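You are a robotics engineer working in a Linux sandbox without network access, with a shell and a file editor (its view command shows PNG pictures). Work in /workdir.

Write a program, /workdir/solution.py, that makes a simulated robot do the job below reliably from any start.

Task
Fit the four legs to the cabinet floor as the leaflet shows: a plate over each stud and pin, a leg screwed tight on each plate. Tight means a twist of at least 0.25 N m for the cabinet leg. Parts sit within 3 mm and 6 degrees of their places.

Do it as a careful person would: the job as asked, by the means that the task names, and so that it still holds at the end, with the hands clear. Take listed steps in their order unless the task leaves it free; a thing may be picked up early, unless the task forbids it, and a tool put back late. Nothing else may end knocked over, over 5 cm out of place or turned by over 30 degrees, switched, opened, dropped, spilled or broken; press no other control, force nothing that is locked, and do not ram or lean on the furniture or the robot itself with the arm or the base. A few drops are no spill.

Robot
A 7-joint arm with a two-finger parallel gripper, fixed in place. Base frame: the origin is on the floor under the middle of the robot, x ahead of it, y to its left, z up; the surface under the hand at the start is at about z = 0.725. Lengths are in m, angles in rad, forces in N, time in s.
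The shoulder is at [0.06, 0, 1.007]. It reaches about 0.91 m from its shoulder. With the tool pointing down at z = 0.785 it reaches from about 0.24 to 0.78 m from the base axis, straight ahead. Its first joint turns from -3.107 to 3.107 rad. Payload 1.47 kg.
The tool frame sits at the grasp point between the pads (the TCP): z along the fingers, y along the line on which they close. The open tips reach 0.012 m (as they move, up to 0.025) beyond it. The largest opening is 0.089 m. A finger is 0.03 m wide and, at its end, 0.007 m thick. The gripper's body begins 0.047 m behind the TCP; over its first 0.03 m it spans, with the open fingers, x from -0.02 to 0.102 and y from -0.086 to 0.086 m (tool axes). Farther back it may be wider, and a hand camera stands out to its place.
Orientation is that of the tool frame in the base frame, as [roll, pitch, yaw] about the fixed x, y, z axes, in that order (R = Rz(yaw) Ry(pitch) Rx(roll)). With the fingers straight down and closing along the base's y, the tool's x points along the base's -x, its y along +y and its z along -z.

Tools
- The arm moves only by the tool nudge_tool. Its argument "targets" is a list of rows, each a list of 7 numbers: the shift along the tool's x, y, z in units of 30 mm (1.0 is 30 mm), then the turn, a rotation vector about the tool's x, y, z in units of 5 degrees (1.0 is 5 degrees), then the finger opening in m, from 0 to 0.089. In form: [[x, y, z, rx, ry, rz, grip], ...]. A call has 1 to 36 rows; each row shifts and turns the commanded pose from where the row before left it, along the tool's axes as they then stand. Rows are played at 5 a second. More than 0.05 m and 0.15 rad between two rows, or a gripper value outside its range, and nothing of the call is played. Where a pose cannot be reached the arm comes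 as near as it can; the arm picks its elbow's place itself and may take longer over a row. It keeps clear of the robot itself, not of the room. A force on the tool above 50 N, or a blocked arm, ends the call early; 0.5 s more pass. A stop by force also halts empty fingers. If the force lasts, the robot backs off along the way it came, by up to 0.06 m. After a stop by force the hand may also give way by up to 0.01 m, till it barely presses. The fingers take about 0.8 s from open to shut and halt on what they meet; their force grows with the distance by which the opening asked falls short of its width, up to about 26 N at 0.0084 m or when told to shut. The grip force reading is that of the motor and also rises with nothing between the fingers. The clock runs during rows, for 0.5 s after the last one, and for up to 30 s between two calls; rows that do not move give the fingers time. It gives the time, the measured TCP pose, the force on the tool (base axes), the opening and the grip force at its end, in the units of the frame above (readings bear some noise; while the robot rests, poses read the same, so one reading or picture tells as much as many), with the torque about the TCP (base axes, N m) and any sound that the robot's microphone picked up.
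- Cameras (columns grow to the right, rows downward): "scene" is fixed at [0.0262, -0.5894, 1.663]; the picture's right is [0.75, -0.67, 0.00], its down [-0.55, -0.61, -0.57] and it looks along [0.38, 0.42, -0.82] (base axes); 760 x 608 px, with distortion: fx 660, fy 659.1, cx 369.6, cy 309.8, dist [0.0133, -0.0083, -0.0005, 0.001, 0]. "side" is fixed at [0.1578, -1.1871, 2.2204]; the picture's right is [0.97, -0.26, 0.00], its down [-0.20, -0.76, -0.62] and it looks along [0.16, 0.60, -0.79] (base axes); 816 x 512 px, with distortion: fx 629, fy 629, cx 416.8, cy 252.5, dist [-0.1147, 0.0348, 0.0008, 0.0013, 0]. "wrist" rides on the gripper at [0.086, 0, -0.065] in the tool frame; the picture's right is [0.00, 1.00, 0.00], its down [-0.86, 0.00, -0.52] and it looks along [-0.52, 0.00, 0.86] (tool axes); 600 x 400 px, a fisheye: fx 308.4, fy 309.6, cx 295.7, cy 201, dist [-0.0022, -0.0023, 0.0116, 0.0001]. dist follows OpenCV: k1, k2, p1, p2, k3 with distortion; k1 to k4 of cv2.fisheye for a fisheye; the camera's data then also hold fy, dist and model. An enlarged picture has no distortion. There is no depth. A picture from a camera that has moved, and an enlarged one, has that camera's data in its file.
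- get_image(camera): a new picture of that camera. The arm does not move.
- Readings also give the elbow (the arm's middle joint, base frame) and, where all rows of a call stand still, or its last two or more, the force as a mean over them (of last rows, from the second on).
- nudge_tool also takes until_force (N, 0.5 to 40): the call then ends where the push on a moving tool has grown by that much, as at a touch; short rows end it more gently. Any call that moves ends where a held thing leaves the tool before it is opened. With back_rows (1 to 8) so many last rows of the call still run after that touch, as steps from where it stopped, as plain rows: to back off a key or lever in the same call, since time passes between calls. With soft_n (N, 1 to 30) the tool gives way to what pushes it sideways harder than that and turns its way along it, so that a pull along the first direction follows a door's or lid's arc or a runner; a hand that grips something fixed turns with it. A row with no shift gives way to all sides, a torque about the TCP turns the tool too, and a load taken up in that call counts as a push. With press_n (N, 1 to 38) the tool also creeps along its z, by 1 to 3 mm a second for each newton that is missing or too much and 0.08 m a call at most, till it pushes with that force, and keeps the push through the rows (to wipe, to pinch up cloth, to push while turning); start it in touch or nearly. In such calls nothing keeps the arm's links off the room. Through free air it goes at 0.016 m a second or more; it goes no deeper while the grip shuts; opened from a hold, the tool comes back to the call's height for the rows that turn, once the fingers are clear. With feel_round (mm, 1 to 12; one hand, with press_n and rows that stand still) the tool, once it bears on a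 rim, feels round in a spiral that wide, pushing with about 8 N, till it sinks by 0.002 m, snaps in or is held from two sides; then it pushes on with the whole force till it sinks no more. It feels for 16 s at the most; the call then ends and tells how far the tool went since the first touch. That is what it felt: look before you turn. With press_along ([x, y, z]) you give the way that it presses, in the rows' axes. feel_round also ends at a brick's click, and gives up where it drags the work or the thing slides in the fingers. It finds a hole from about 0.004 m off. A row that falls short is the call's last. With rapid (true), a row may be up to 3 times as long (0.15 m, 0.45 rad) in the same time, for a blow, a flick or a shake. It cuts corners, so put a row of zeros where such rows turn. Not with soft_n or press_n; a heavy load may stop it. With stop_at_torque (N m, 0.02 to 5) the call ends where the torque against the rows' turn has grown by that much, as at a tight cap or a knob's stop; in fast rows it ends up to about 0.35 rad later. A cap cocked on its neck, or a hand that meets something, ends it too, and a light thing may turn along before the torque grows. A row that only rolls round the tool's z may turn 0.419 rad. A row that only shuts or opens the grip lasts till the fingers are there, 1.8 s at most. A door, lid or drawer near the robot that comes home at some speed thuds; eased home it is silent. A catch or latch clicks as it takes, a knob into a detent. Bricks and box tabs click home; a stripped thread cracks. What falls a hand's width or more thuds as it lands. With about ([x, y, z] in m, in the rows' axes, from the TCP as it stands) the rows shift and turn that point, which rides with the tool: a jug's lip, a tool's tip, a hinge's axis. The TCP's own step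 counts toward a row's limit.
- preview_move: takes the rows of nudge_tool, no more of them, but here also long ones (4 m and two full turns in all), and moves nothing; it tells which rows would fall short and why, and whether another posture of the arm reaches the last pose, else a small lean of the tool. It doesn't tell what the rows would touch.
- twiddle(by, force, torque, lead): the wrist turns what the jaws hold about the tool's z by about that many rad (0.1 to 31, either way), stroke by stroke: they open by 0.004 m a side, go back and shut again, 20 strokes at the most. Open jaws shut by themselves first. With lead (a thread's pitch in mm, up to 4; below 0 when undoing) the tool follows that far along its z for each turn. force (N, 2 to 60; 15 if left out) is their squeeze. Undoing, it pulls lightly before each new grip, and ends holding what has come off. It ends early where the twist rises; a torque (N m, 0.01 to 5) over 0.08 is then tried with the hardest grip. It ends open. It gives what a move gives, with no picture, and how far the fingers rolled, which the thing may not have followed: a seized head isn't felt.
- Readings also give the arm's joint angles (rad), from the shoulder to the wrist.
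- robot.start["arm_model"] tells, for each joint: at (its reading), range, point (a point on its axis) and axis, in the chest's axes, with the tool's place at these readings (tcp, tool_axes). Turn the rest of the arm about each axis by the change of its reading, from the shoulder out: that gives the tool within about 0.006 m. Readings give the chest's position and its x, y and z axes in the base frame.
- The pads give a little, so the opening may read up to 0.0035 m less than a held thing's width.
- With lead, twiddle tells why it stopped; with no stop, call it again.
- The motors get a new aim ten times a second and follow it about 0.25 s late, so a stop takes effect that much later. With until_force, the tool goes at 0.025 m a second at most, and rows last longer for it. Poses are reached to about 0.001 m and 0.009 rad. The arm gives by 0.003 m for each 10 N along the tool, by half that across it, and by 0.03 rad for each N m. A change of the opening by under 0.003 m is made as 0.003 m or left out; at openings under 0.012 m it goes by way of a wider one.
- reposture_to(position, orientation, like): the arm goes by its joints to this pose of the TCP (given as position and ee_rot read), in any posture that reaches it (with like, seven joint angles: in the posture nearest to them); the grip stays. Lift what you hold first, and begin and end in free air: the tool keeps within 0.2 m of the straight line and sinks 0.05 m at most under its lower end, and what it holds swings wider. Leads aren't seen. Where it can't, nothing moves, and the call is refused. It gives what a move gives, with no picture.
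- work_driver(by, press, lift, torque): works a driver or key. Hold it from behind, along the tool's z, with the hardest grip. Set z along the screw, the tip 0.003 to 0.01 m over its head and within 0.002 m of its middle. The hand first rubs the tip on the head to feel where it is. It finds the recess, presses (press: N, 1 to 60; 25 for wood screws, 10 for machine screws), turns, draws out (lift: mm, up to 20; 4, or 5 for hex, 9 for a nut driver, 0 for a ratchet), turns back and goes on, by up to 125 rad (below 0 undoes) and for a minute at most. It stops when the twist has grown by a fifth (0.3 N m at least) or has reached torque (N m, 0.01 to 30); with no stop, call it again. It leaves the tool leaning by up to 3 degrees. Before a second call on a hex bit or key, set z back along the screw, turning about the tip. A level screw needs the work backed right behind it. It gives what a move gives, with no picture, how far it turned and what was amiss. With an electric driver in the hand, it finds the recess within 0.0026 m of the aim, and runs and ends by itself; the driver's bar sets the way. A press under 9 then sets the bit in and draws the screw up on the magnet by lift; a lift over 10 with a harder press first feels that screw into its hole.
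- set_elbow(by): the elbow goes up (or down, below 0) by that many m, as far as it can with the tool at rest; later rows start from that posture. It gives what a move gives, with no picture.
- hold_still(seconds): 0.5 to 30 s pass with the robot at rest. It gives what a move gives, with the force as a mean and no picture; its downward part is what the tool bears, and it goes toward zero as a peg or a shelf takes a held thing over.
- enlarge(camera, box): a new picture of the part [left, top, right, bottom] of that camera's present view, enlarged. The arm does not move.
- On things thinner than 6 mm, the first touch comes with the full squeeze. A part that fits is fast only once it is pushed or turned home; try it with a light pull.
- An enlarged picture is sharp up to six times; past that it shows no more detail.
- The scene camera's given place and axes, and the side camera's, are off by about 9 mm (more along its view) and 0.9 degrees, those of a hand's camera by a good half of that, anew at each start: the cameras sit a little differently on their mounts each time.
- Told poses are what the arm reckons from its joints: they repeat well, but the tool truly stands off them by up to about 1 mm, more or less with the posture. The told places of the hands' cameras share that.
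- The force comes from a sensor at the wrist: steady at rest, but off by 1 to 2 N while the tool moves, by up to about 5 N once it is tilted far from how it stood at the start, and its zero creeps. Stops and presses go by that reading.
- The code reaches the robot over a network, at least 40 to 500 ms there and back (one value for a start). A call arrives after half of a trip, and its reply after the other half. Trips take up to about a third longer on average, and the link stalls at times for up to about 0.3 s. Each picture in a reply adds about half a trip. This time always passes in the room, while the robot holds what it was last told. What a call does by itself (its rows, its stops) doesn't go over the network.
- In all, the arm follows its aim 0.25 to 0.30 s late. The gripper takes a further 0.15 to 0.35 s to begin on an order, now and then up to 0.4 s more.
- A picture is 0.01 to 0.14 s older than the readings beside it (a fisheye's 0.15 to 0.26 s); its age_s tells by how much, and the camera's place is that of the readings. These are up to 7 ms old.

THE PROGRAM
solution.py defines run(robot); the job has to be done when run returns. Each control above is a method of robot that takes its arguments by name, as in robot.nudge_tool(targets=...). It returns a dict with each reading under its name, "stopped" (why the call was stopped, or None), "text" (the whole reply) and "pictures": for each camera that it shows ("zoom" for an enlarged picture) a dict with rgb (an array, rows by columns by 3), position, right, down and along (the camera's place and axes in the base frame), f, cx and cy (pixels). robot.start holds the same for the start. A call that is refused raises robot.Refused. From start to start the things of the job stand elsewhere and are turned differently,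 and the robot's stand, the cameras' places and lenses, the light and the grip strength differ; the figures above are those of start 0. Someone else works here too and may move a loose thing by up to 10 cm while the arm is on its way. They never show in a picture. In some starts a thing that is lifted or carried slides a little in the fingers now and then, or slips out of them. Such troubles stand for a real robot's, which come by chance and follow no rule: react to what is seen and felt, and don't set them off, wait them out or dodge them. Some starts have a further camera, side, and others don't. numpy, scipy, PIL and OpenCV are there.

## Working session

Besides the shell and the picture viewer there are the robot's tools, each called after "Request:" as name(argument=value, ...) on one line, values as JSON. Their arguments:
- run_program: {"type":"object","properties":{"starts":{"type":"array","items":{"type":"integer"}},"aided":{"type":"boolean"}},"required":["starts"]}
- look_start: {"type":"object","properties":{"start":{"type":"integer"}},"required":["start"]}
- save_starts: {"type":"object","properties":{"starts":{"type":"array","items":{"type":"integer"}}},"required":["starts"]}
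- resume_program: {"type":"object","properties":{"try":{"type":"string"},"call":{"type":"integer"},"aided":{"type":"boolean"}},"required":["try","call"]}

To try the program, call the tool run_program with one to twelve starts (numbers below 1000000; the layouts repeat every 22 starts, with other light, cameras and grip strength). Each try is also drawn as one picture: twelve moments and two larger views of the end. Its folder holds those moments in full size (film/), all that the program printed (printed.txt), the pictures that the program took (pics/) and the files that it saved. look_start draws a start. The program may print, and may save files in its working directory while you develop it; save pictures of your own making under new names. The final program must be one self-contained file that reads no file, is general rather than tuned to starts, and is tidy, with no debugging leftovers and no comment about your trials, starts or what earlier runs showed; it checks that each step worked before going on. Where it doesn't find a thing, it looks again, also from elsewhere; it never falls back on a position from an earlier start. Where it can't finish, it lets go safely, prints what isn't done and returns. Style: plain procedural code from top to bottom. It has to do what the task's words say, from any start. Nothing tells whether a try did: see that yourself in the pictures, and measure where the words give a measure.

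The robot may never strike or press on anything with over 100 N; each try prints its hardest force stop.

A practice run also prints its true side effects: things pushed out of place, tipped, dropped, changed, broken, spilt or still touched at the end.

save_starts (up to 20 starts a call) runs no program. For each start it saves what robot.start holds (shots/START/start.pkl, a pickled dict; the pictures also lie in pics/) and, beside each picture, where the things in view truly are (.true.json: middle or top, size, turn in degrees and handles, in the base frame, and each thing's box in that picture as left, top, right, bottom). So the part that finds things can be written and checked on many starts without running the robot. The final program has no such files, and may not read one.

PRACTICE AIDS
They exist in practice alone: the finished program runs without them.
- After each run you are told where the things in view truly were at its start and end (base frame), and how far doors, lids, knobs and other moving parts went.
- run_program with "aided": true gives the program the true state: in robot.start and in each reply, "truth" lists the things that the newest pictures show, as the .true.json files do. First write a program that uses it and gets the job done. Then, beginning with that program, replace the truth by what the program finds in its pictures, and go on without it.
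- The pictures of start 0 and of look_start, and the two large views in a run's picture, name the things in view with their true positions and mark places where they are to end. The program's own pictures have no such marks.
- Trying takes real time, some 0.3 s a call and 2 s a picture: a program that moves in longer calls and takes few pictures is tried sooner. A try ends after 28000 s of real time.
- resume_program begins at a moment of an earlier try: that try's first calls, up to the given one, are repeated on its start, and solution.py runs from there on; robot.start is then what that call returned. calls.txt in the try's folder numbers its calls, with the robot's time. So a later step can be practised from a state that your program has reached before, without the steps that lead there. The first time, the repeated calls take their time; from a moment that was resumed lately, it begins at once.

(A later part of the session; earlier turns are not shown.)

```bash
cd /workdir && ls -la . dev && wc -l dev/p[0-9]_*.py && cat solution.py dev/stub.py
```

```text
.:
total 44
drwxr-xr-x  8 agent agent 4096 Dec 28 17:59 .
drwxr-xr-x 22 root  root  4096 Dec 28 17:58 ..
drwxr-xr-x  4 agent agent 4096 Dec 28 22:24 dev
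-rw-r--r--  1 agent agent  747 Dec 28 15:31 mont.py
drwxr-xr-x  2 agent agent 4096 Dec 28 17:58 pics
drwxr-xr-x 45 agent agent 4096 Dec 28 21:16 runs
drwxr-xr-x 22 agent agent 4096 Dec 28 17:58 shots
-rwxr-xr-x  1 agent agent  252 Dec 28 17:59 show.sh
-rw-r--r--  1 agent agent  118 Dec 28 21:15 solution.py
drwxr-xr-x  3 agent agent 4096 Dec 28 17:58 start0
drwxr-xr-x  2 agent agent 4096 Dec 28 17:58 view

dev:
total 184
drwxr-xr-x 4 agent agent  4096 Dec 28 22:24 .
drwxr-xr-x 8 agent agent  4096 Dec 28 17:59 ..
drwxr-xr-x 2 agent agent  4096 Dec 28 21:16 __pycache__
-rw-r--r-- 1 agent agent  1343 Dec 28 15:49 basic.py
-rw-r--r-- 1 agent agent  3179 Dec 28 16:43 cal0.py
-rw-r--r-- 1 agent agent  3991 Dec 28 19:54 ds.py
-rw-r--r-- 1 agent agent   231 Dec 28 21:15 ed.py
-rw-r--r-- 1 agent agent  5494 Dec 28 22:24 harness.py
drwxr-xr-x 2 agent agent  4096 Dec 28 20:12 old
-rw-r--r-- 1 agent agent  3046 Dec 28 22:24 p0_head.py
-rw-r--r-- 1 agent agent  3517 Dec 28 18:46 p1_kin.py
-rw-r--r-- 1 agent agent  2812 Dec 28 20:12 p2_move.py
-rw-r--r-- 1 agent agent  2335 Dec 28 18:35 p3_cam.py
-rw-r--r-- 1 agent agent 11250 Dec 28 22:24 p4_see.py
-rw-r--r-- 1 agent agent 10305 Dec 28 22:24 p5_find.py
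-rw-r--r-- 1 agent agent 16268 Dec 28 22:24 p6_plan.py
-rw-r--r-- 1 agent agent 18293 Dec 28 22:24 p7_task.py
-rw-r--r-- 1 agent agent   621 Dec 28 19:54 pick.py
-rw-r--r-- 1 agent agent  2033 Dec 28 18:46 rec.py
-rw-r--r-- 1 agent agent   576 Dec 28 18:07 sheet.py
-rw-r--r-- 1 agent agent  1803 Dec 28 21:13 stats.py
-rw-r--r-- 1 agent agent    97 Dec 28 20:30 stub.py
-rw-r--r-- 1 agent agent  1791 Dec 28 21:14 t_bias.py
-rw-r--r-- 1 agent agent  1171 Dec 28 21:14 t_bias2.py
-rw-r--r-- 1 agent agent  1488 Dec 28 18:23 t_cal.py
-rw-r--r-- 1 agent agent  1079 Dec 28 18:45 t_dbg.py
-rw-r--r-- 1 agent agent  1752 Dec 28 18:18 t_hand.py
-rw-r--r-- 1 agent agent   986 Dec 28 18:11 t_kin.py
-rw-r--r-- 1 agent agent  2630 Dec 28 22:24 t_lean.py
-rw-r--r-- 1 agent agent  3628 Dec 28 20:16 t_plan.py
-rw-r--r-- 1 agent agent   763 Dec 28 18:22 t_st.py
-rw-r--r-- 1 agent agent  1134 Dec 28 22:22 t_tilt.py
-rw-r--r-- 1 agent agent   783 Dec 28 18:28 t_top.py
-rw-r--r-- 1 agent agent   244 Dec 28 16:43 x0.pkl
  117 dev/p0_head.py
   68 dev/p1_kin.py
   73 dev/p2_move.py
   53 dev/p3_cam.py
  232 dev/p4_see.py
  207 dev/p5_find.py
  306 dev/p6_plan.py
  461 dev/p7_task.py
 1517 total
import sys; sys.path.insert(0,'/workdir/dev')
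import harness
def run(robot): harness.main(robot,harness.drops(0.6,6))
import sys; sys.path.insert(0,'/workdir/dev')
import harness
def run(robot): harness.main(robot)
```

```bash
cd /workdir && cat dev/p0_*.py dev/p1_*.py dev/p2_*.py dev/p3_*.py
```

```text
"""Fit the four plates, then the four legs, to the cabinet floor.

Everything is found with the hand camera.  A pose is a pair (position, axes), the axes being the
columns of a rotation matrix.  A plate's frame lies at the foot of its stud hole with x toward the
pin hole; a leg's frame lies at the mouth of its bore with z toward the foot.
"""
import itertools

import cv2
import numpy as np
from scipy.optimize import least_squares
from scipy.spatial.transform import Rotation

X, Y, UP = np.eye(3)
DOWN = np.diag([1.0, -1.0, -1.0])

# The parts, in metres and newton metres.
KINDS = ("plate", "leg")
TABLE_HEIGHT = 0.725
PANEL = np.array([0.48, 0.23, 0.018])
STUD_PLACES = [(0.19, 0.072), (0.19, -0.072), (-0.19, -0.072), (-0.19, 0.072)]
STUD_HEIGHT = 0.027
PIN_OFFSET = 0.036
PLATE_THICKNESS = 0.012
LEG_LENGTH = 0.1
THREAD_LENGTH = 0.006
THREAD_PITCH_MM = 1.5
TORQUE = 0.4
LEAFLET = np.array([0.42, 0.297])
LEAFLET_LEAN = 0.48
WALL_BEHIND_LEAFLET = 0.23

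# The hand.
WIDE_OPEN = 0.089
FINGER_THICKNESS = (0, 0.007, 0.03, 0.055, 0.08), (0.007, 0.014, 0.016, 0.03, 0.042)
CAMERA_PLACE = np.array([0.086, 0.0, -0.065])
CAMERA_AXES = Rotation.from_euler("zy", [np.pi / 2, -0.5455]).as_matrix()
HELD_SIGHT_OFFSET = np.array([0.001, 0.0, 0.0])

# What is known of the robot and the room while the program runs.
S = {}


class Mishap(Exception):
    """A step didn't work out; the robot has to get clear and look again."""


# ---------------------------------------------------------------- geometry

def turn(vector):
    return Rotation.from_rotvec(vector).as_matrix()


def angle_between(a, b):
    return Rotation.from_matrix(a.T @ b).magnitude()


def unit(vector):
    return vector / np.linalg.norm(vector)


def unit_rows(vectors):
    return vectors / np.maximum(np.linalg.norm(vectors, axis=-1, keepdims=True), 1e-12)


def heading(angle):
    return np.array([np.cos(angle), np.sin(angle), 0.0])


def bearing(vector):
    return np.arctan2(vector[1], vector[0])


def gap(a, b):
    """Distance between two points as seen from above."""
    return np.hypot(a[0] - b[0], a[1] - b[1])


def compose(a, b):
    return a[0] + a[1] @ b[0], a[1] @ b[1]


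def inverse(pose):
    return -pose[1].T @ pose[0], pose[1].T


def shifted(pose, by):
    return pose[0] + by, pose[1]


def aligned(axes, direction):
    """The axes, turned the shortest way till their z points in the direction."""
    return Rotation.align_vectors(direction, axes[:, 2])[0].as_matrix() @ axes


def with_x_toward(z, direction):
    """Axes with the given z, and x as near to the direction as it can be."""
    y = unit(np.cross(z, direction))
    return np.c_[np.cross(y, z), y, z]


def to_world(pose, points):
    return pose[0] + points @ pose[1].T


def to_local(pose, points):
    return (points - pose[0]) @ pose[1]


def grid(*axes):
    return np.array(list(itertools.product(*axes)), float)


def ring(radius, z, count=40, x=0.0):
    a = np.arange(count) * 2 * np.pi / count
    return np.c_[x + radius * np.cos(a), radius * np.sin(a), np.full(count, z)]


# ---------------------------------------------------------------- the arm's kinematics

def forward(joints):
    """For rows of joint angles: the TCP, the tool's axes, and each joint's place and axis."""
    model = S["arm"]
    axes = np.tile(np.eye(3), (len(joints), 1, 1))
    origin = np.tile(S["chest"], (len(joints), 1))
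    places, hinges = [], []
    for i, (point, axis) in enumerate(zip(model["point"], model["axis"])):
        places.append(origin + axes @ point)
        hinges.append(axes @ axis)
        axes = axes @ turn(np.outer(joints[:, i] - model["at"][i], axis))
        origin = places[-1] - axes @ point
    return (origin + axes @ model["tcp"], axes @ model["tool_axes"].T,
            np.stack(places, 1), np.stack(hinges, 1))


def solve_joints(positions, axes, joints):
    """Joint angles for many tool poses, from the given guesses, and which of them got there."""
    low, high = S["arm"]["range"].T + np.array([[0.1], [-0.1]])
    low[3], high[3] = 0.55, 2.85
    joints = np.clip(joints, low, high)
    weight = np.tile([1, 1, 0.15, 1, 1, 1, 1.0], (len(joints), 1))
    for _ in range(40):
        tcp, tool, places, hinges = forward(joints)
        twist = Rotation.from_matrix(axes @ tool.transpose(0, 2, 1)).as_rotvec()
        error = np.c_[positions - tcp, 0.3 * twist]
        if np.abs(error).max() < 2e-4:
            break
        jacobian = np.concatenate([np.cross(hinges, tcp[:, None] - places), 0.3 * hinges], 2)
        weighted = jacobian * weight[..., None]
        gram = jacobian.transpose(0, 2, 1) @ weighted + 1e-4 * np.eye(6)
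        step = (weighted @ np.linalg.solve(gram, error[..., None]))[..., 0]
        wanted = joints + step / np.maximum(1, np.abs(step).max(1, keepdims=True) / 0.4)
        joints = np.clip(wanted, low, high)
        weight[joints != wanted] *= 0.3
    return joints, np.abs(error).max(1) < 6e-4


def postures(poses):
    """For each tool pose an easy posture and its strain, which is infinite if out of reach."""
    positions, axes = (np.array(column) for column in zip(*poses))
    wrists = positions - 0.2 * axes[:, :, 2] - S["shoulder"]
    swing = np.arctan2(wrists[:, 1], wrists[:, 0])
    roll = (swing + np.arctan2(-axes[:, 1, 0] - axes[:, 0, 1], axes[:, 0, 0] - axes[:, 1, 1])
            + np.pi) % (2 * np.pi) - np.pi
    guesses = np.tile([0, 0.4, 0, 1.9, 0, 0.9, 0.0], (3, len(poses), 1))
    guesses[:, :, 0] = swing
    guesses[:, :, 6] = roll, roll - 2 * np.pi * np.sign(roll), roll
    guesses[2, :, 5] = -0.4
    joints, reached = solve_joints(np.tile(positions, (3, 1)), np.tile(axes, (3, 1, 1)),
                                   guesses.reshape(-1, 7))
    strain = (np.abs(joints[:, 2]) + 0.3 * joints[:, 4] ** 2 + np.maximum(0, np.abs(joints[:, 6]) - 2.5)
              + np.maximum(0, 0.4 - np.abs(joints[:, 5])) + 2 * np.maximum(0, 0.95 - joints[:, 3])
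              + 3 * np.maximum(0, joints[:, 3] - 2.7))
    reached &= (np.abs(joints[:, 2]) < 1.0) & (np.abs(joints[:, 4]) < np.where(joints[:, 5] > 0.25, 2.1, 0.7))
    strain = np.where(reached, strain, np.inf).reshape(3, -1)
    best, index = strain.argmin(0), np.arange(len(poses))
    return joints.reshape(3, -1, 7)[best, index], strain[best, index]


def read_arm(start):
    S["arm"] = {key: np.array(value, float) for key, value in start["arm_model"].items()}
    S["arm"]["axis"] /= np.linalg.norm(S["arm"]["axis"], axis=1, keepdims=True)
    S["chest"] = np.array(start["chest position"])
    S["shoulder"] = S["chest"] + S["arm"]["point"][0]



# ---------------------------------------------------------------- moving

def measured():
    reply = S["reply"]
    return np.array(reply["position"]), Rotation.from_euler("xyz", reply["ee_rot"]).as_matrix()


def call(control, **arguments):
    """Run a control that gives readings, and notice if the held part is gone."""
    try:
        reply = S["reply"] = getattr(S["robot"], control)(**arguments)
    except S["robot"].Refused as refusal:
        raise Mishap(f"{control} was refused: {refusal}") from None
    S["aim"], held = measured(), S["held"]
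    if held and ("left the tool" in (reply["stopped"] or "") or reply["opening"] < held["width"] - 0.025):
        S["held"] = None
        raise Mishap(f"a {held['kind']} slipped out of the fingers")
    return reply


def between(start, end, share):
    twist = Rotation.from_matrix(start[1].T @ end[1]).as_rotvec()
    return start[0] + (end[0] - start[0]) * share, start[1] @ turn(twist * share)


def line(start, end, step):
    """Poses from start (left out) to end, no farther apart than a row may be."""
    count = int(max(np.linalg.norm(end[0] - start[0]) / step, angle_between(start[1], end[1]) / 0.145)) + 1
    return [between(start, end, share) for share in np.arange(1, count + 1) / count]


def play(poses, **options):
    """Send the tool through the poses.  True if it came to the last one without a stop.

    Rows count from the arm's commanded pose, which isn't told.  S["aim"] estimates it from what
    was asked and what is read, so asking for a pose again takes out half of the error left.
    """
    rows = []
    for before, after in zip([S["aim"]] + poses, poses):
        shift, axes = compose(inverse(before), after)
        twist = Rotation.from_matrix(axes).as_rotvec(degrees=True)
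        rows.append(np.r_[shift / 0.03, twist / 5, S["grip"]].tolist())
    for first in range(0, len(rows), 36):
        reply = call("nudge_tool", targets=rows[first:first + 36], **options)
        asked, reached = poses[:first + 36][-1], measured()
        astray = np.linalg.norm(asked[0] - reached[0]) > 0.015 or angle_between(asked[1], reached[1]) > 0.06
        if reply["stopped"] or astray:
            return False
    S["aim"] = between(poses[-1], measured(), 0.5)
    return True


def move(pose, step=0.03):
    if not play(line(S["aim"], pose, step)):
        raise Mishap("the arm didn't get there")


def rise(height):
    move(shifted(S["aim"], UP * height))


def feel_to(pose, force, step):
    """Go slowly toward the pose, stopping at a touch.  Gives the tool's height above the pose."""
    play(line(S["aim"], pose, step), until_force=force)
    return measured()[0][2] - pose[0][2]


def set_grip(opening):
    S["grip"] = float(min(opening, WIDE_OPEN))
    play([S["aim"]] * 2)
    return S["reply"]["opening"]

# ---------------------------------------------------------------- the hand camera

def mounted(view):
    """The view, with the camera put where the calibration says that it sits on the hand."""
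    correction = S["mount"][:3], turn(S["mount"][3:])
    return dict(view, eye=compose(view["told"], correction))


def view_of(picture):
    axes = Rotation.from_matrix(np.c_[picture["right"], picture["down"], picture["along"]])
    told = np.array(picture["position"], float), axes.as_matrix()
    view = dict(picture, told=told, tool=compose(told, inverse((CAMERA_PLACE, CAMERA_AXES))))
    return prepared(mounted(view))


def project(view, points):
    """Pixels at which points of the base frame show."""
    ray = to_local(view["eye"], points)
    if view.get("model") == "fisheye":
        radius = np.hypot(ray[..., :1], ray[..., 1:2]) + 1e-9
        angle = np.arctan2(radius, ray[..., 2:])
        flat = ray[..., :2] / radius * angle * np.polyval([*view["dist"][::-1], 1], angle ** 2)
    else:
        flat = ray[..., :2] / np.maximum(ray[..., 2:], 0.005)
    return flat * (view["f"], view.get("fy", view["f"])) + (view["cx"], view["cy"])


def sample(image, pixels):
    """The image's values at a table of pixels; zero outside it."""
    return cv2.remap(image, np.clip(pixels, -9999, 9999).astype(np.float32), None, cv2.INTER_LINEAR)


def snapshot():
    return view_of(S["robot"].get_image(camera="wrist")["pictures"]["wrist"])


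def close_up(point, size):
    """An enlarged picture that shows a stretch of this size round the point."""
    lens = dict(S["robot"].start["pictures"]["wrist"])
    lens = mounted(dict(lens, told=compose(measured(), (CAMERA_PLACE, CAMERA_AXES))))
    corner = np.array(lens["rgb"].shape[1::-1])
    half = np.clip(lens["f"] * np.arctan(size / 2 / np.linalg.norm(point - lens["eye"][0])), 50, 190)
    middle = np.clip(project(lens, point), half, corner - half)
    box = np.r_[middle - half, middle + half].astype(int).tolist()
    return view_of(S["robot"].enlarge(camera="wrist", box=box)["pictures"]["zoom"])


def looking_at(point, distance, yaw, lean):
    """The tool pose that puts the point in the picture's middle, the tool leaning toward yaw."""
    axes = turn(UP * yaw) @ turn(-Y * lean) @ DOWN
    return point - axes @ (CAMERA_PLACE + distance * CAMERA_AXES[:, 2]), axes
```

```bash
cd /workdir && cat dev/p4_*.py dev/p5_*.py
```

```text
# ---------------------------------------------------------------- shapes

def plate_outline(z):
    points = np.vstack([ring(0.027, z, 24), ring(0.016, z, 16, 0.042)])
    return points[cv2.convexHull(points[:, :2].astype(np.float32), returnPoints=False)[:, 0]]


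def lathe(*profile, x=0.0):
    return np.vstack([ring(radius, z, x=x) for z, radius in profile])


def station_solids(floor):
    return [lathe((floor, 0.005), (0.0255, 0.005), (STUD_HEIGHT, 0.0041)),
            lathe((0, 0.004), (0.0097, 0.004), (0.011, 0.0031), x=PIN_OFFSET)]


# A shape is a list of convex solids and a list of rims, which show when seen from above.
PLATE_SOLID = np.vstack([plate_outline(0), plate_outline(PLATE_THICKNESS)])
PLATE_RIMS = [plate_outline(PLATE_THICKNESS), ring(0.0047, PLATE_THICKNESS, x=PIN_OFFSET)]
SHAPES = {
    "plate": ([PLATE_SOLID], PLATE_RIMS + [ring(0.0054, PLATE_THICKNESS)]),
    "leg": ([lathe((0, 0.0225), (0.0064, 0.0225), (0.0115, 0.0175)),
             lathe((0.0115, 0.0175), (0.059, 0.0175)), lathe((0.059, 0.014), (0.08, 0.014)),
             lathe((0.08, 0.023), (0.082, 0.025), (0.098, 0.025), (0.1, 0.023))], []),
    "station": (station_solids(0), [ring(0.0041, STUD_HEIGHT), ring(0.0031, 0.011, x=PIN_OFFSET)]),
    "stud": (station_solids(PLATE_THICKNESS)[:1], [ring(0.0041, STUD_HEIGHT)]),
    "panel": ([], [grid([-0.5, 0.5], [-0.5, 0.5], [0])[[0, 1, 3, 2]] * PANEL]),
}
MIDDLE = {"plate": np.array([0.0155, 0, 0.006]), "leg": np.array([0, 0, 0.05]),
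          "station": np.array([0.01, 0, 0.012]), "stud": np.array([0, 0, 0.02]), "panel": np.zeros(3)}


def middle(kind, pose):
    return to_world(pose, MIDDLE[kind])


def centre(part):
    return middle(part["kind"], part["pose"])


def is_upright(part):
    return part["kind"] == "leg" and part["pose"][1][2, 2] > 0.7


def fingertip(opening):
    """How far the fingers reach beyond the TCP."""
    return np.interp(opening, [0.036, 0.054, 0.064, 0.075, 0.089], [0.0247, 0.0223, 0.0204, 0.0175, 0.0122])


def finger_solids(opening):
    """The fingers and their knuckles in the tool frame."""
    tip, pad = fingertip(opening), opening / 2
    sections = [grid([-0.015, 0.015], [pad, pad + thick], [tip - back])
                for back, thick in zip(*FINGER_THICKNESS)]
    return [np.vstack(pair) * (1, side, 1) for side in (-1, 1) for pair in zip(sections, sections[1:])]


# ---------------------------------------------------------------- fitting outlines to pictures

def hull_of(view, points):
    """The corners of a convex solid that make its outline in the view, in order."""
    rays = points - view["eye"][0]
    ahead = unit(rays.mean(0))
    across = np.linalg.svd(ahead[None])[2][1:]
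    flat = rays @ across.T / np.maximum(rays @ ahead, 1e-3)[:, None]
    return points[cv2.convexHull(flat.astype(np.float32), returnPoints=False)[:, 0]]


def along_loop(corners, spacing):
    """Evenly spaced points on a closed line, and its direction at each."""
    loop = np.vstack([corners, corners[:1]])
    run = np.r_[0, np.cumsum(np.linalg.norm(np.diff(loop, axis=0), axis=1))]
    marks = np.arange(spacing / 2, run[-1], spacing)
    side = np.searchsorted(run, marks) - 1
    way = np.diff(loop, axis=0)[side] / np.diff(run)[side, None]
    return loop[side] + way * (marks - run[side])[:, None], way


def cover(view, solids, grow):
    """Which pixels the solids cover, widened by grow pixels."""
    mask = np.zeros(view["rgb"].shape[:2], np.uint8)
    for solid in solids:
        pixels = project(view, along_loop(hull_of(view, solid), 0.002)[0])
        cv2.fillPoly(mask, [np.clip(pixels, -9999, 9999).round().astype(np.int32)], 1)
    if grow:
        change = cv2.dilate if grow > 0 else cv2.erode
        mask = change(mask, np.ones((2 * abs(grow) + 1,) * 2, np.uint8))
    return mask


def solids_of(kind, pose):
    return [to_world(pose, solid) for solid in SHAPES[kind][0]]


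def prepared(view):
    """The view with its brightness and redness, and a mask of what the fingers leave free."""
    smooth = cv2.GaussianBlur(np.float32(view["rgb"]), (0, 0), 0.8 if view.get("model") else 1.5) + 4
    view["shade"], view["tint"] = np.log(smooth.mean(2)), np.log(smooth[..., 0] / smooth[..., 2])
    view["colour"] = np.dstack([smooth.mean(2), smooth[..., 0] - smooth[..., 2]]) / np.percentile(smooth, 70)
    fingers = [to_world(view["tool"], solid) for solid in finger_solids(S["reply"]["opening"])]
    margin = view["f"] * (0.015 if S["mount"].any() else 0.08)
    view["free"] = 1 - cover(view, fingers, int(margin) + 1)
    view["free"][view["rgb"].max(2) < 1] = 0
    return view


def behind(view, kind, pose):
    """The view with what this thing hides masked out."""
    return dict(view, free=view["free"] & (1 - cover(view, solids_of(kind, pose), int(view["f"] * 0.012) + 1)))


def outline(view, kind, pose):
    """Points of the thing's edges that show in the view, and the edges' normals in the picture."""
    solids, rims = solids_of(kind, pose), SHAPES[kind][1]
    spacing = {"panel": 0.008, "plate": 0.0015, "leg": 0.002}.get(kind, 0.0007)
    pieces = []
    for i, solid in enumerate(solids):
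        points, way = along_loop(hull_of(view, solid), spacing)
        rays = unit_rows(points - view["eye"][0])
        shown = np.abs(np.sum(rays * way, 1)) < 0.95
        if len(solids) > 1:
            others = cover(view, solids[:i] + solids[i + 1:], 1)
            shown &= sample(others, project(view, points)[None])[0] == 0
        if kind == "plate":
            shown &= to_local(pose, points)[:, 2] < PLATE_THICKNESS - 1e-4
        pieces.append((points[shown], way[shown]))
    pieces += [along_loop(to_world(pose, rim), spacing) for rim in rims]
    points, way = (np.vstack(column) for column in zip(*pieces))
    pixels = project(view, points)
    normals = unit_rows(project(view, points + 1e-4 * way) - pixels)[:, ::-1] * (1, -1)
    shown = sample(view["free"], pixels[None])[0] > 0 if len(points) else np.zeros(0, bool)
    return points[shown], normals[shown], shown.mean() if len(points) else 0.0


def edge_profiles(view, pixels, normals, reach):
    """How sharply the colour changes at each step along the normals, from 0 to 1."""
    steps = np.arange(-reach - 1, reach + 2)
    lines = pixels[:, None] + steps[:, None] * normals[:, None]
    along = normals[:, None, ::-1] * (1, -1)
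    colour = sum(sample(view["colour"], lines + side * along) for side in (-1.5, 0, 1.5)) / 3
    slope = np.linalg.norm((colour[:, 2:] - colour[:, :-2]) * (1, 2.0), axis=2)
    free = sample(view["free"], lines)
    slope *= free[:, 2:] & free[:, :-2]
    return steps[1:-1], slope ** 2 / (slope ** 2 + 0.05 ** 2), slope


def edge_offsets(view, points, normals, spread):
    """For each outline point the way to the nearest edges in the picture, and their weight."""
    steps, strength, slope = edge_profiles(view, project(view, points), normals, int(2.5 * spread) + 2)
    before, here, after = slope[:, :-2], slope[:, 1:-1], slope[:, 2:]
    peak = (here > before) & (here >= after)
    place = steps[1:-1] + np.where(peak, (after - before) / (4 * here - 2 * before - 2 * after + 1e-9), 0)
    weight = peak * strength[:, 1:-1] * np.exp(-0.5 * (place / spread) ** 2)
    sharp = weight * np.sqrt(here)
    return (sharp * place).sum(1) / (sharp.sum(1) + 1e-9), weight.max(1)


def nudged(pose, pivot, change):
    """The pose shifted by the first three numbers and turned about the pivot by the others."""
    rotation = turn(change[3:])
    return pivot + rotation @ (pose[0] - pivot) + change[:3], rotation @ pose[1]


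def fit(views, kind, pose, leeway, doubt=0.003):
    """Move the pose till its outline lies on the pictures' edges.

    leeway tells how far it may be off along and about the base's axes, doubt how far from the
    edges its outline may start.  Gives the pose and the share of the outline that was found.
    """
    pivot, change, start = middle(kind, pose), np.zeros(6), pose
    leeway = np.maximum(leeway, 1e-6)
    for rough in np.r_[np.geomspace(1, 0.1, 8), 0, 0, 0]:
        normal, right, found, seen = np.diag(leeway ** -2.0), -change / leeway ** 2, [], 0
        for view in views:
            points, normals, share = outline(view, kind, pose)
            if len(points) < 8:
                continue
            scale = view["f"] / np.linalg.norm(pivot - view["eye"][0])
            finest = max(1.0, 0.0003 * scale)
            spread = max(finest, rough * doubt * scale)
            offsets, weights = edge_offsets(view, points, normals, spread)
            pixels = project(view, points)
            motions = [np.broadcast_to(axis, points.shape) for axis in np.eye(3)]
            motions += [np.cross(axis, points - pivot - change[:3]) for axis in np.eye(3)]
            slopes = np.stack([np.sum((project(view, points + 1e-5 * m) - pixels) * normals, 1) / 1e-5
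                               for m in motions], 1)
            weighted = slopes.T * weights / (2 * finest) ** 2
            normal, right = normal + weighted @ slopes, right + weighted @ offsets
            found.append(weights)
            seen += share
        if not found:
            return start, 0.0
        change += np.linalg.solve(normal, right) * (1.5 if rough else 1)
        pose = nudged(start, pivot, change)
    return pose, np.concatenate(found).mean() * min(1, seen / 0.4)


def slide_to_edges(view, kind, pose, reach):
    """The pose shifted level, by up to reach, to where its outline meets most edges."""
    points, normals, _ = outline(view, kind, pose)
    if len(points) < 8:
        return pose
    slopes = [cv2.Sobel(view["colour"], -1, *order, scale=0.25) * np.float32((1, 2)) for order in ((1, 0), (0, 1))]
    slopes = np.dstack(slopes) * view["free"][..., None]
    span = np.arange(-reach, reach, 0.0004)
    shifts, scores = grid(span, span, [0]), []
    for part in np.array_split(shifts, len(shifts) // 2000 + 1):
        slope = sample(slopes, project(view, points[::2] + part[:, None]))
        across = np.sum((slope[..., :2] * normals[::2, :1] + slope[..., 2:] * normals[::2, 1:]) ** 2, 2)
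        scores.append(np.mean(across / (np.sum(slope ** 2, 2) + 0.04 ** 2), 1))
    return shifted(pose, shifts[np.concatenate(scores).argmax()])


def solve_mount(views, poses):
    """Find how the camera sits on the hand from several views of one stud and pin.

    Gives the station's pose and the worst misfit left, in metres.
    """
    marks = np.array([[0, 0, 0.005], [0, 0, STUD_HEIGHT], [PIN_OFFSET, 0, 0.008]])
    seen = [project(view, to_world(pose, marks)) for view, pose in zip(views, poses)]

    def misfit(values):
        S["mount"] = values[:6]
        points = to_world((values[6:9], turn(UP * values[9])), marks)
        errors = [(project(mounted(view), points) - pixels) * np.linalg.norm(points[0] - view["eye"][0]) / view["f"]
                  for view, pixels in zip(views, seen)]
        priors = np.r_[values[:3] / 0.006, values[3:6] / 0.012, (values[8] - PANEL[2] - TABLE_HEIGHT) / 0.0001]
        return np.r_[np.ravel(errors) / 0.0006, priors]

    best = least_squares(misfit, np.r_[S["mount"], poses[0][0], bearing(poses[0][1][:, 0])], x_scale=0.001).x
    return (best[6:9], turn(UP * best[9])), 0.0006 * np.abs(misfit(best)[:-7]).max()

# ---------------------------------------------------------------- finding things

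CELL = 0.0025
WHOLE_TABLE = np.array([[0.1, -0.8], [1.15, 0.8]])
LEVEL = np.array([0.01, 0.01, 0, 0, 0, 0.2])
ANY_WAY = np.array([0.01, 0.01, 0.01, 0.2, 0.2, 0.2])


def ramp(values, start, end):
    return np.clip((values - start) / (end - start), 0, 1)


def likeness(view, kind):
    """How much each pixel looks like this kind of thing, judged against the table's wood."""
    if "likeness" not in view:
        grey = S["wood"] - view["tint"]
        wood = (view["free"] > 0) & (np.abs(grey - 0.04) < 0.16)
        light = view["shade"] - (np.median(view["shade"][wood]) if wood.any() else 5.0)
        view["likeness"] = {
            "plate": ramp(grey, 0.28, 0.38) * ramp(light, -0.85, -0.6) * ramp(light, 0.55, 0.35),
            "leg": ramp(grey, 0.17, 0.27) * ramp(light, -0.4, -0.65),
            "panel": ramp(grey, 0.03, 0.1) * ramp(grey, 0.28, 0.21) * ramp(light, -0.3, -0.1),
            "leaflet": ramp(grey, 0.21, 0.28) * ramp(light, 0.0, 0.2)}
    return view["likeness"][kind].astype(np.float32)


def map_points(area, height):
    return np.dstack(np.meshgrid(*(np.arange(*span, CELL) for span in area.T), [height], indexing="ij"))


def top_view(views, images, points):
    """The images thrown onto a map's points and blended, steep views counting most; and its coverage."""
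    total, weight = 0, 1e-9
    for view, image in zip(views, images):
        pixels = project(view, points)
        steep = np.maximum(unit_rows(view["eye"][0] - points)[..., 2], 0)
        share = sample(view["free"], pixels) * steep ** 6 * (steep > 0.35)
        total, weight = total + share * sample(image, pixels), weight + share
    return total / weight, weight > 1e-6


def stencil(solids, yaw, half):
    """The map cells round the origin that the solids cover when they are turned by yaw."""
    mask = np.zeros((2 * half + 1,) * 2, np.uint8)
    for solid in solids:
        cells = (solid @ turn(UP * yaw).T)[:, 1::-1] / CELL + half
        cv2.fillConvexPoly(mask, cv2.convexHull((cells * 16).astype(np.int32)), 1, shift=4)
    return mask


def peaks(scores, points, count):
    """The cells of the highest scores that lie well apart."""
    scores, cells = scores.copy(), []
    for _ in range(count):
        cells.append(np.unravel_index(scores.argmax(), scores.shape))
        scores[np.linalg.norm(points - points[cells[-1]], axis=2) < 0.035] = -1
    return cells


def matches(views, kind, points, solids, yaws, count, unknown=()):
    """The best places for the solids' footprint in the top view, as (score up to 1, pose)."""
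    image, known = top_view(views, [likeness(view, kind) for view in views], points)
    image = ((image - 0.5) * known).astype(np.float32)
    half = int(max(np.linalg.norm(solid[:, :2], axis=1).max() for solid in solids) / CELL) + 8
    best, which = np.full(image.shape, -1.0), np.zeros(image.shape)
    for yaw in yaws:
        inside = stencil(solids, yaw, half)
        around = cv2.dilate(inside, np.ones((11, 11), np.uint8)) - cv2.dilate(inside, np.ones((3, 3), np.uint8))
        around *= 1 - stencil(unknown, yaw, half)
        kernel = (inside / inside.sum() - around / around.sum()).astype(np.float32)
        score = cv2.filter2D(image, -1, kernel, borderType=cv2.BORDER_CONSTANT)
        which[score > best] = yaw
        best = np.maximum(best, score)
    return [(best[cell], (points[cell], turn(UP * which[cell]))) for cell in peaks(best, points, count)]


def learn_wood(views):
    """Note the table's tint in this light."""
    points = map_points(np.array([[0.3, -0.5], [0.8, 0.5]]), TABLE_HEIGHT)
    tint, known = top_view(views, [view["tint"] for view in views], points)
    S["wood"] = np.percentile(tint[known], 70)


def find_leaflet(views):
    """The middle of the leaflet's lower edge, x pointing behind it; None if it isn't seen."""
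    strip, rest = grid([0, 0.025], LEAFLET[0] * np.array([-0.5, 0.5]), [0]), grid([0.02, 0.1], [-0.3, 0.3], [0])
    score, pose = matches(views, "leaflet", map_points(WHOLE_TABLE, TABLE_HEIGHT), [strip],
                          np.arange(-1.2, 1.2, 0.03), 1, [rest])[0]
    return pose if score > 0.4 else None


def find_panel(views):
    """The middle of the panel's top, x along its length; None if it isn't seen."""
    score, pose = matches(views, "panel", map_points(WHOLE_TABLE, TABLE_HEIGHT + PANEL[2]), SHAPES["panel"][1],
                          np.arange(0, np.pi, 0.035), 1)[0]
    if score < 0.5:
        return None
    pose = fit(views, "panel", pose, LEVEL * (1, 1, 1, 1, 1, 0.2))[0]
    if "panel" in S and pose[1][:, 0] @ S["panel"][1][:, 0] < 0:
        pose = pose[0], pose[1] @ turn(UP * np.pi)
    return pose


def station(index):
    """Where a plate belongs: on its stud, the narrow end outward."""
    x, y = STUD_PLACES[index]
    return compose(S["panel"], (np.array([x, y, 0]), turn(UP * np.pi * (x < 0))))


def floor_at(point):
    """The height of the table or the panel under the point."""
    return TABLE_HEIGHT + PANEL[2] * (np.abs(to_local(S["panel"], point)[:2]) < PANEL[:2] / 2).all()


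def resting(kind, point, yaw, attitude="lying"):
    """The pose of a part that rests with its middle over the point."""
    tilt, height = (1.535, 0.0238) if attitude == "lying" else (0, LEG_LENGTH / 2)
    if kind == "plate":
        tilt, height = 0, PLATE_THICKNESS / 2
    axes = turn(UP * yaw) @ turn(Y * tilt)
    return np.r_[point[:2], floor_at(point) + height] - axes @ MIDDLE[kind], axes


def steepest(views, point, count):
    """The views that look most straight down on the point."""
    free = [view for view in views if sample(view["free"], project(view, point)[None, None])[0, 0]]
    return sorted(free, key=lambda view: unit(point - view["eye"][0])[2])[:count]


def judged(views, kind, pose, leeway=LEVEL, doubt=0.005):
    """A part fitted from this guess, with a score for its edges and its colour."""
    pose, found = fit(views, kind, pose, leeway, doubt)
    inside, around = [[]], [[]]
    for view in views:
        alike = np.maximum(likeness(view, kind), 0.7 * likeness(view, "leg") * (kind == "plate"))
        millimetre = view["f"] * 0.001 / np.linalg.norm(pose[0] - view["eye"][0])
        core, near, far = (cover(view, solids_of(kind, pose), int(np.ceil(width * millimetre))) & view["free"]
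                           for width in (0, 2, 8))
        inside.append(alike[core > 0])
        around.append(likeness(view, kind)[far > near])
    inside, around = (values.sum() / max(len(values), 1) for values in map(np.concatenate, (inside, around)))
    return dict(kind=kind, pose=pose, score=found * (inside - around))


def clear_of_fixtures(view):
    """The view without the leaflet and the parts that are fitted already."""
    board = compose(S["leaflet"], (np.zeros(3), turn(Y * LEAFLET_LEAN)))
    sheet = to_world(board, grid([-0.003, 0.01], LEAFLET[0] * np.array([-0.51, 0.51]), [0, LEAFLET[1]]))
    view = dict(view, free=view["free"] & (1 - cover(view, [sheet], 0)))
    for kind, index in S["fitted"]:
        view = behind(view, kind, seat(kind, index))
    return view


def seat(kind, index):
    """The pose of a plate or leg that is fitted to this station."""
    return shifted(station(index), UP * PLATE_THICKNESS * (kind == "leg"))


def lying_guesses(views, kind, area):
    """Poses in which a lying part would match the top view."""
    height = PLATE_THICKNESS if kind == "plate" else 0.024
    points, solids = map_points(area, TABLE_HEIGHT + height), solids_of(kind, resting(kind, np.zeros(3), 0.0))
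    for score, (point, axes) in matches(views, kind, points, solids, np.arange(0, 2 * np.pi, np.pi / 12), 8):
        for view in steepest(views, point, 1) if score > 0.35 else []:
            ray = point - view["eye"][0]
            raised = point + ray * (floor_at(point) - TABLE_HEIGHT) / ray[2]
            yield from (resting(kind, raised, bearing(axes[:, 0]) + half_turn) for half_turn in (0, np.pi))


def standing_guesses(views, area):
    """Poses of upright legs at the places where something dark fills a leg's height, and on the studs."""
    images = [likeness(view, "leg") for view in views]
    maps = [map_points(area, TABLE_HEIGHT + height) for height in (0.04, 0.065, 0.095)]
    filled = cv2.GaussianBlur(np.min([top_view(views, images, points)[0] for points in maps], 0), (0, 0), 4)
    spots = [maps[0][cell] for cell in peaks(filled, maps[0], 8) if filled[cell] > 0.3]
    return [resting("leg", spot, 0.0, "upright") for spot in spots] + [
        shifted(seat("leg", index), UP * THREAD_LENGTH / 2) for kind, index in S["fitted"] if kind == "plate"]


def find_parts(views, area=WHOLE_TABLE):
    """The loose plates and legs that the views show."""
    views = [clear_of_fixtures(view) for view in views]
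    guesses = [(kind, pose) for kind in KINDS for pose in lying_guesses(views, kind, area)]
    guesses += [("leg", pose) for pose in standing_guesses(views, area)]
    found = [judged(steepest(views, middle(kind, pose), 2), kind, pose, doubt=0.008) for kind, pose in guesses]
    parts = []
    for part in sorted(found, key=lambda part: -part["score"]):
        if part["score"] > 0.3 and all(gap(centre(part), centre(other)) > 0.035 for other in parts):
            parts.append(part)
    return parts


def fit_any_way(views, part):
    """The part fitted from many leaning guesses; level again if that is how it comes out."""
    kind, spot, axis = part["kind"], centre(part), 0 if part["kind"] == "plate" else 2
    yaw = bearing(part["pose"][1][:, axis])
    leans = [0 * X, 0.3 * Y, -0.3 * Y] + [0.3 * X, -0.3 * X] * (kind == "plate")
    guesses = [nudged(resting(kind, spot, yaw + half_turn), spot, np.r_[UP * lift, turn(UP * yaw) @ lean])
               for half_turn in (0, np.pi) for lean in leans for lift in (-0.002, 0.013)]
    best = max((judged(views, kind, pose, ANY_WAY, 0.008) for pose in guesses + [part["pose"]]),
               key=lambda seen: seen["score"])
    level = resting(kind, centre(best), bearing(best["pose"][1][:, axis]), "upright" if is_upright(best) else "lying")
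    if np.linalg.norm(level[0] - best["pose"][0]) < 0.003 and level[1][:, 2] @ best["pose"][1][:, 2] > 0.997:
        return judged(views, kind, level, doubt=0.002)
    return best
```

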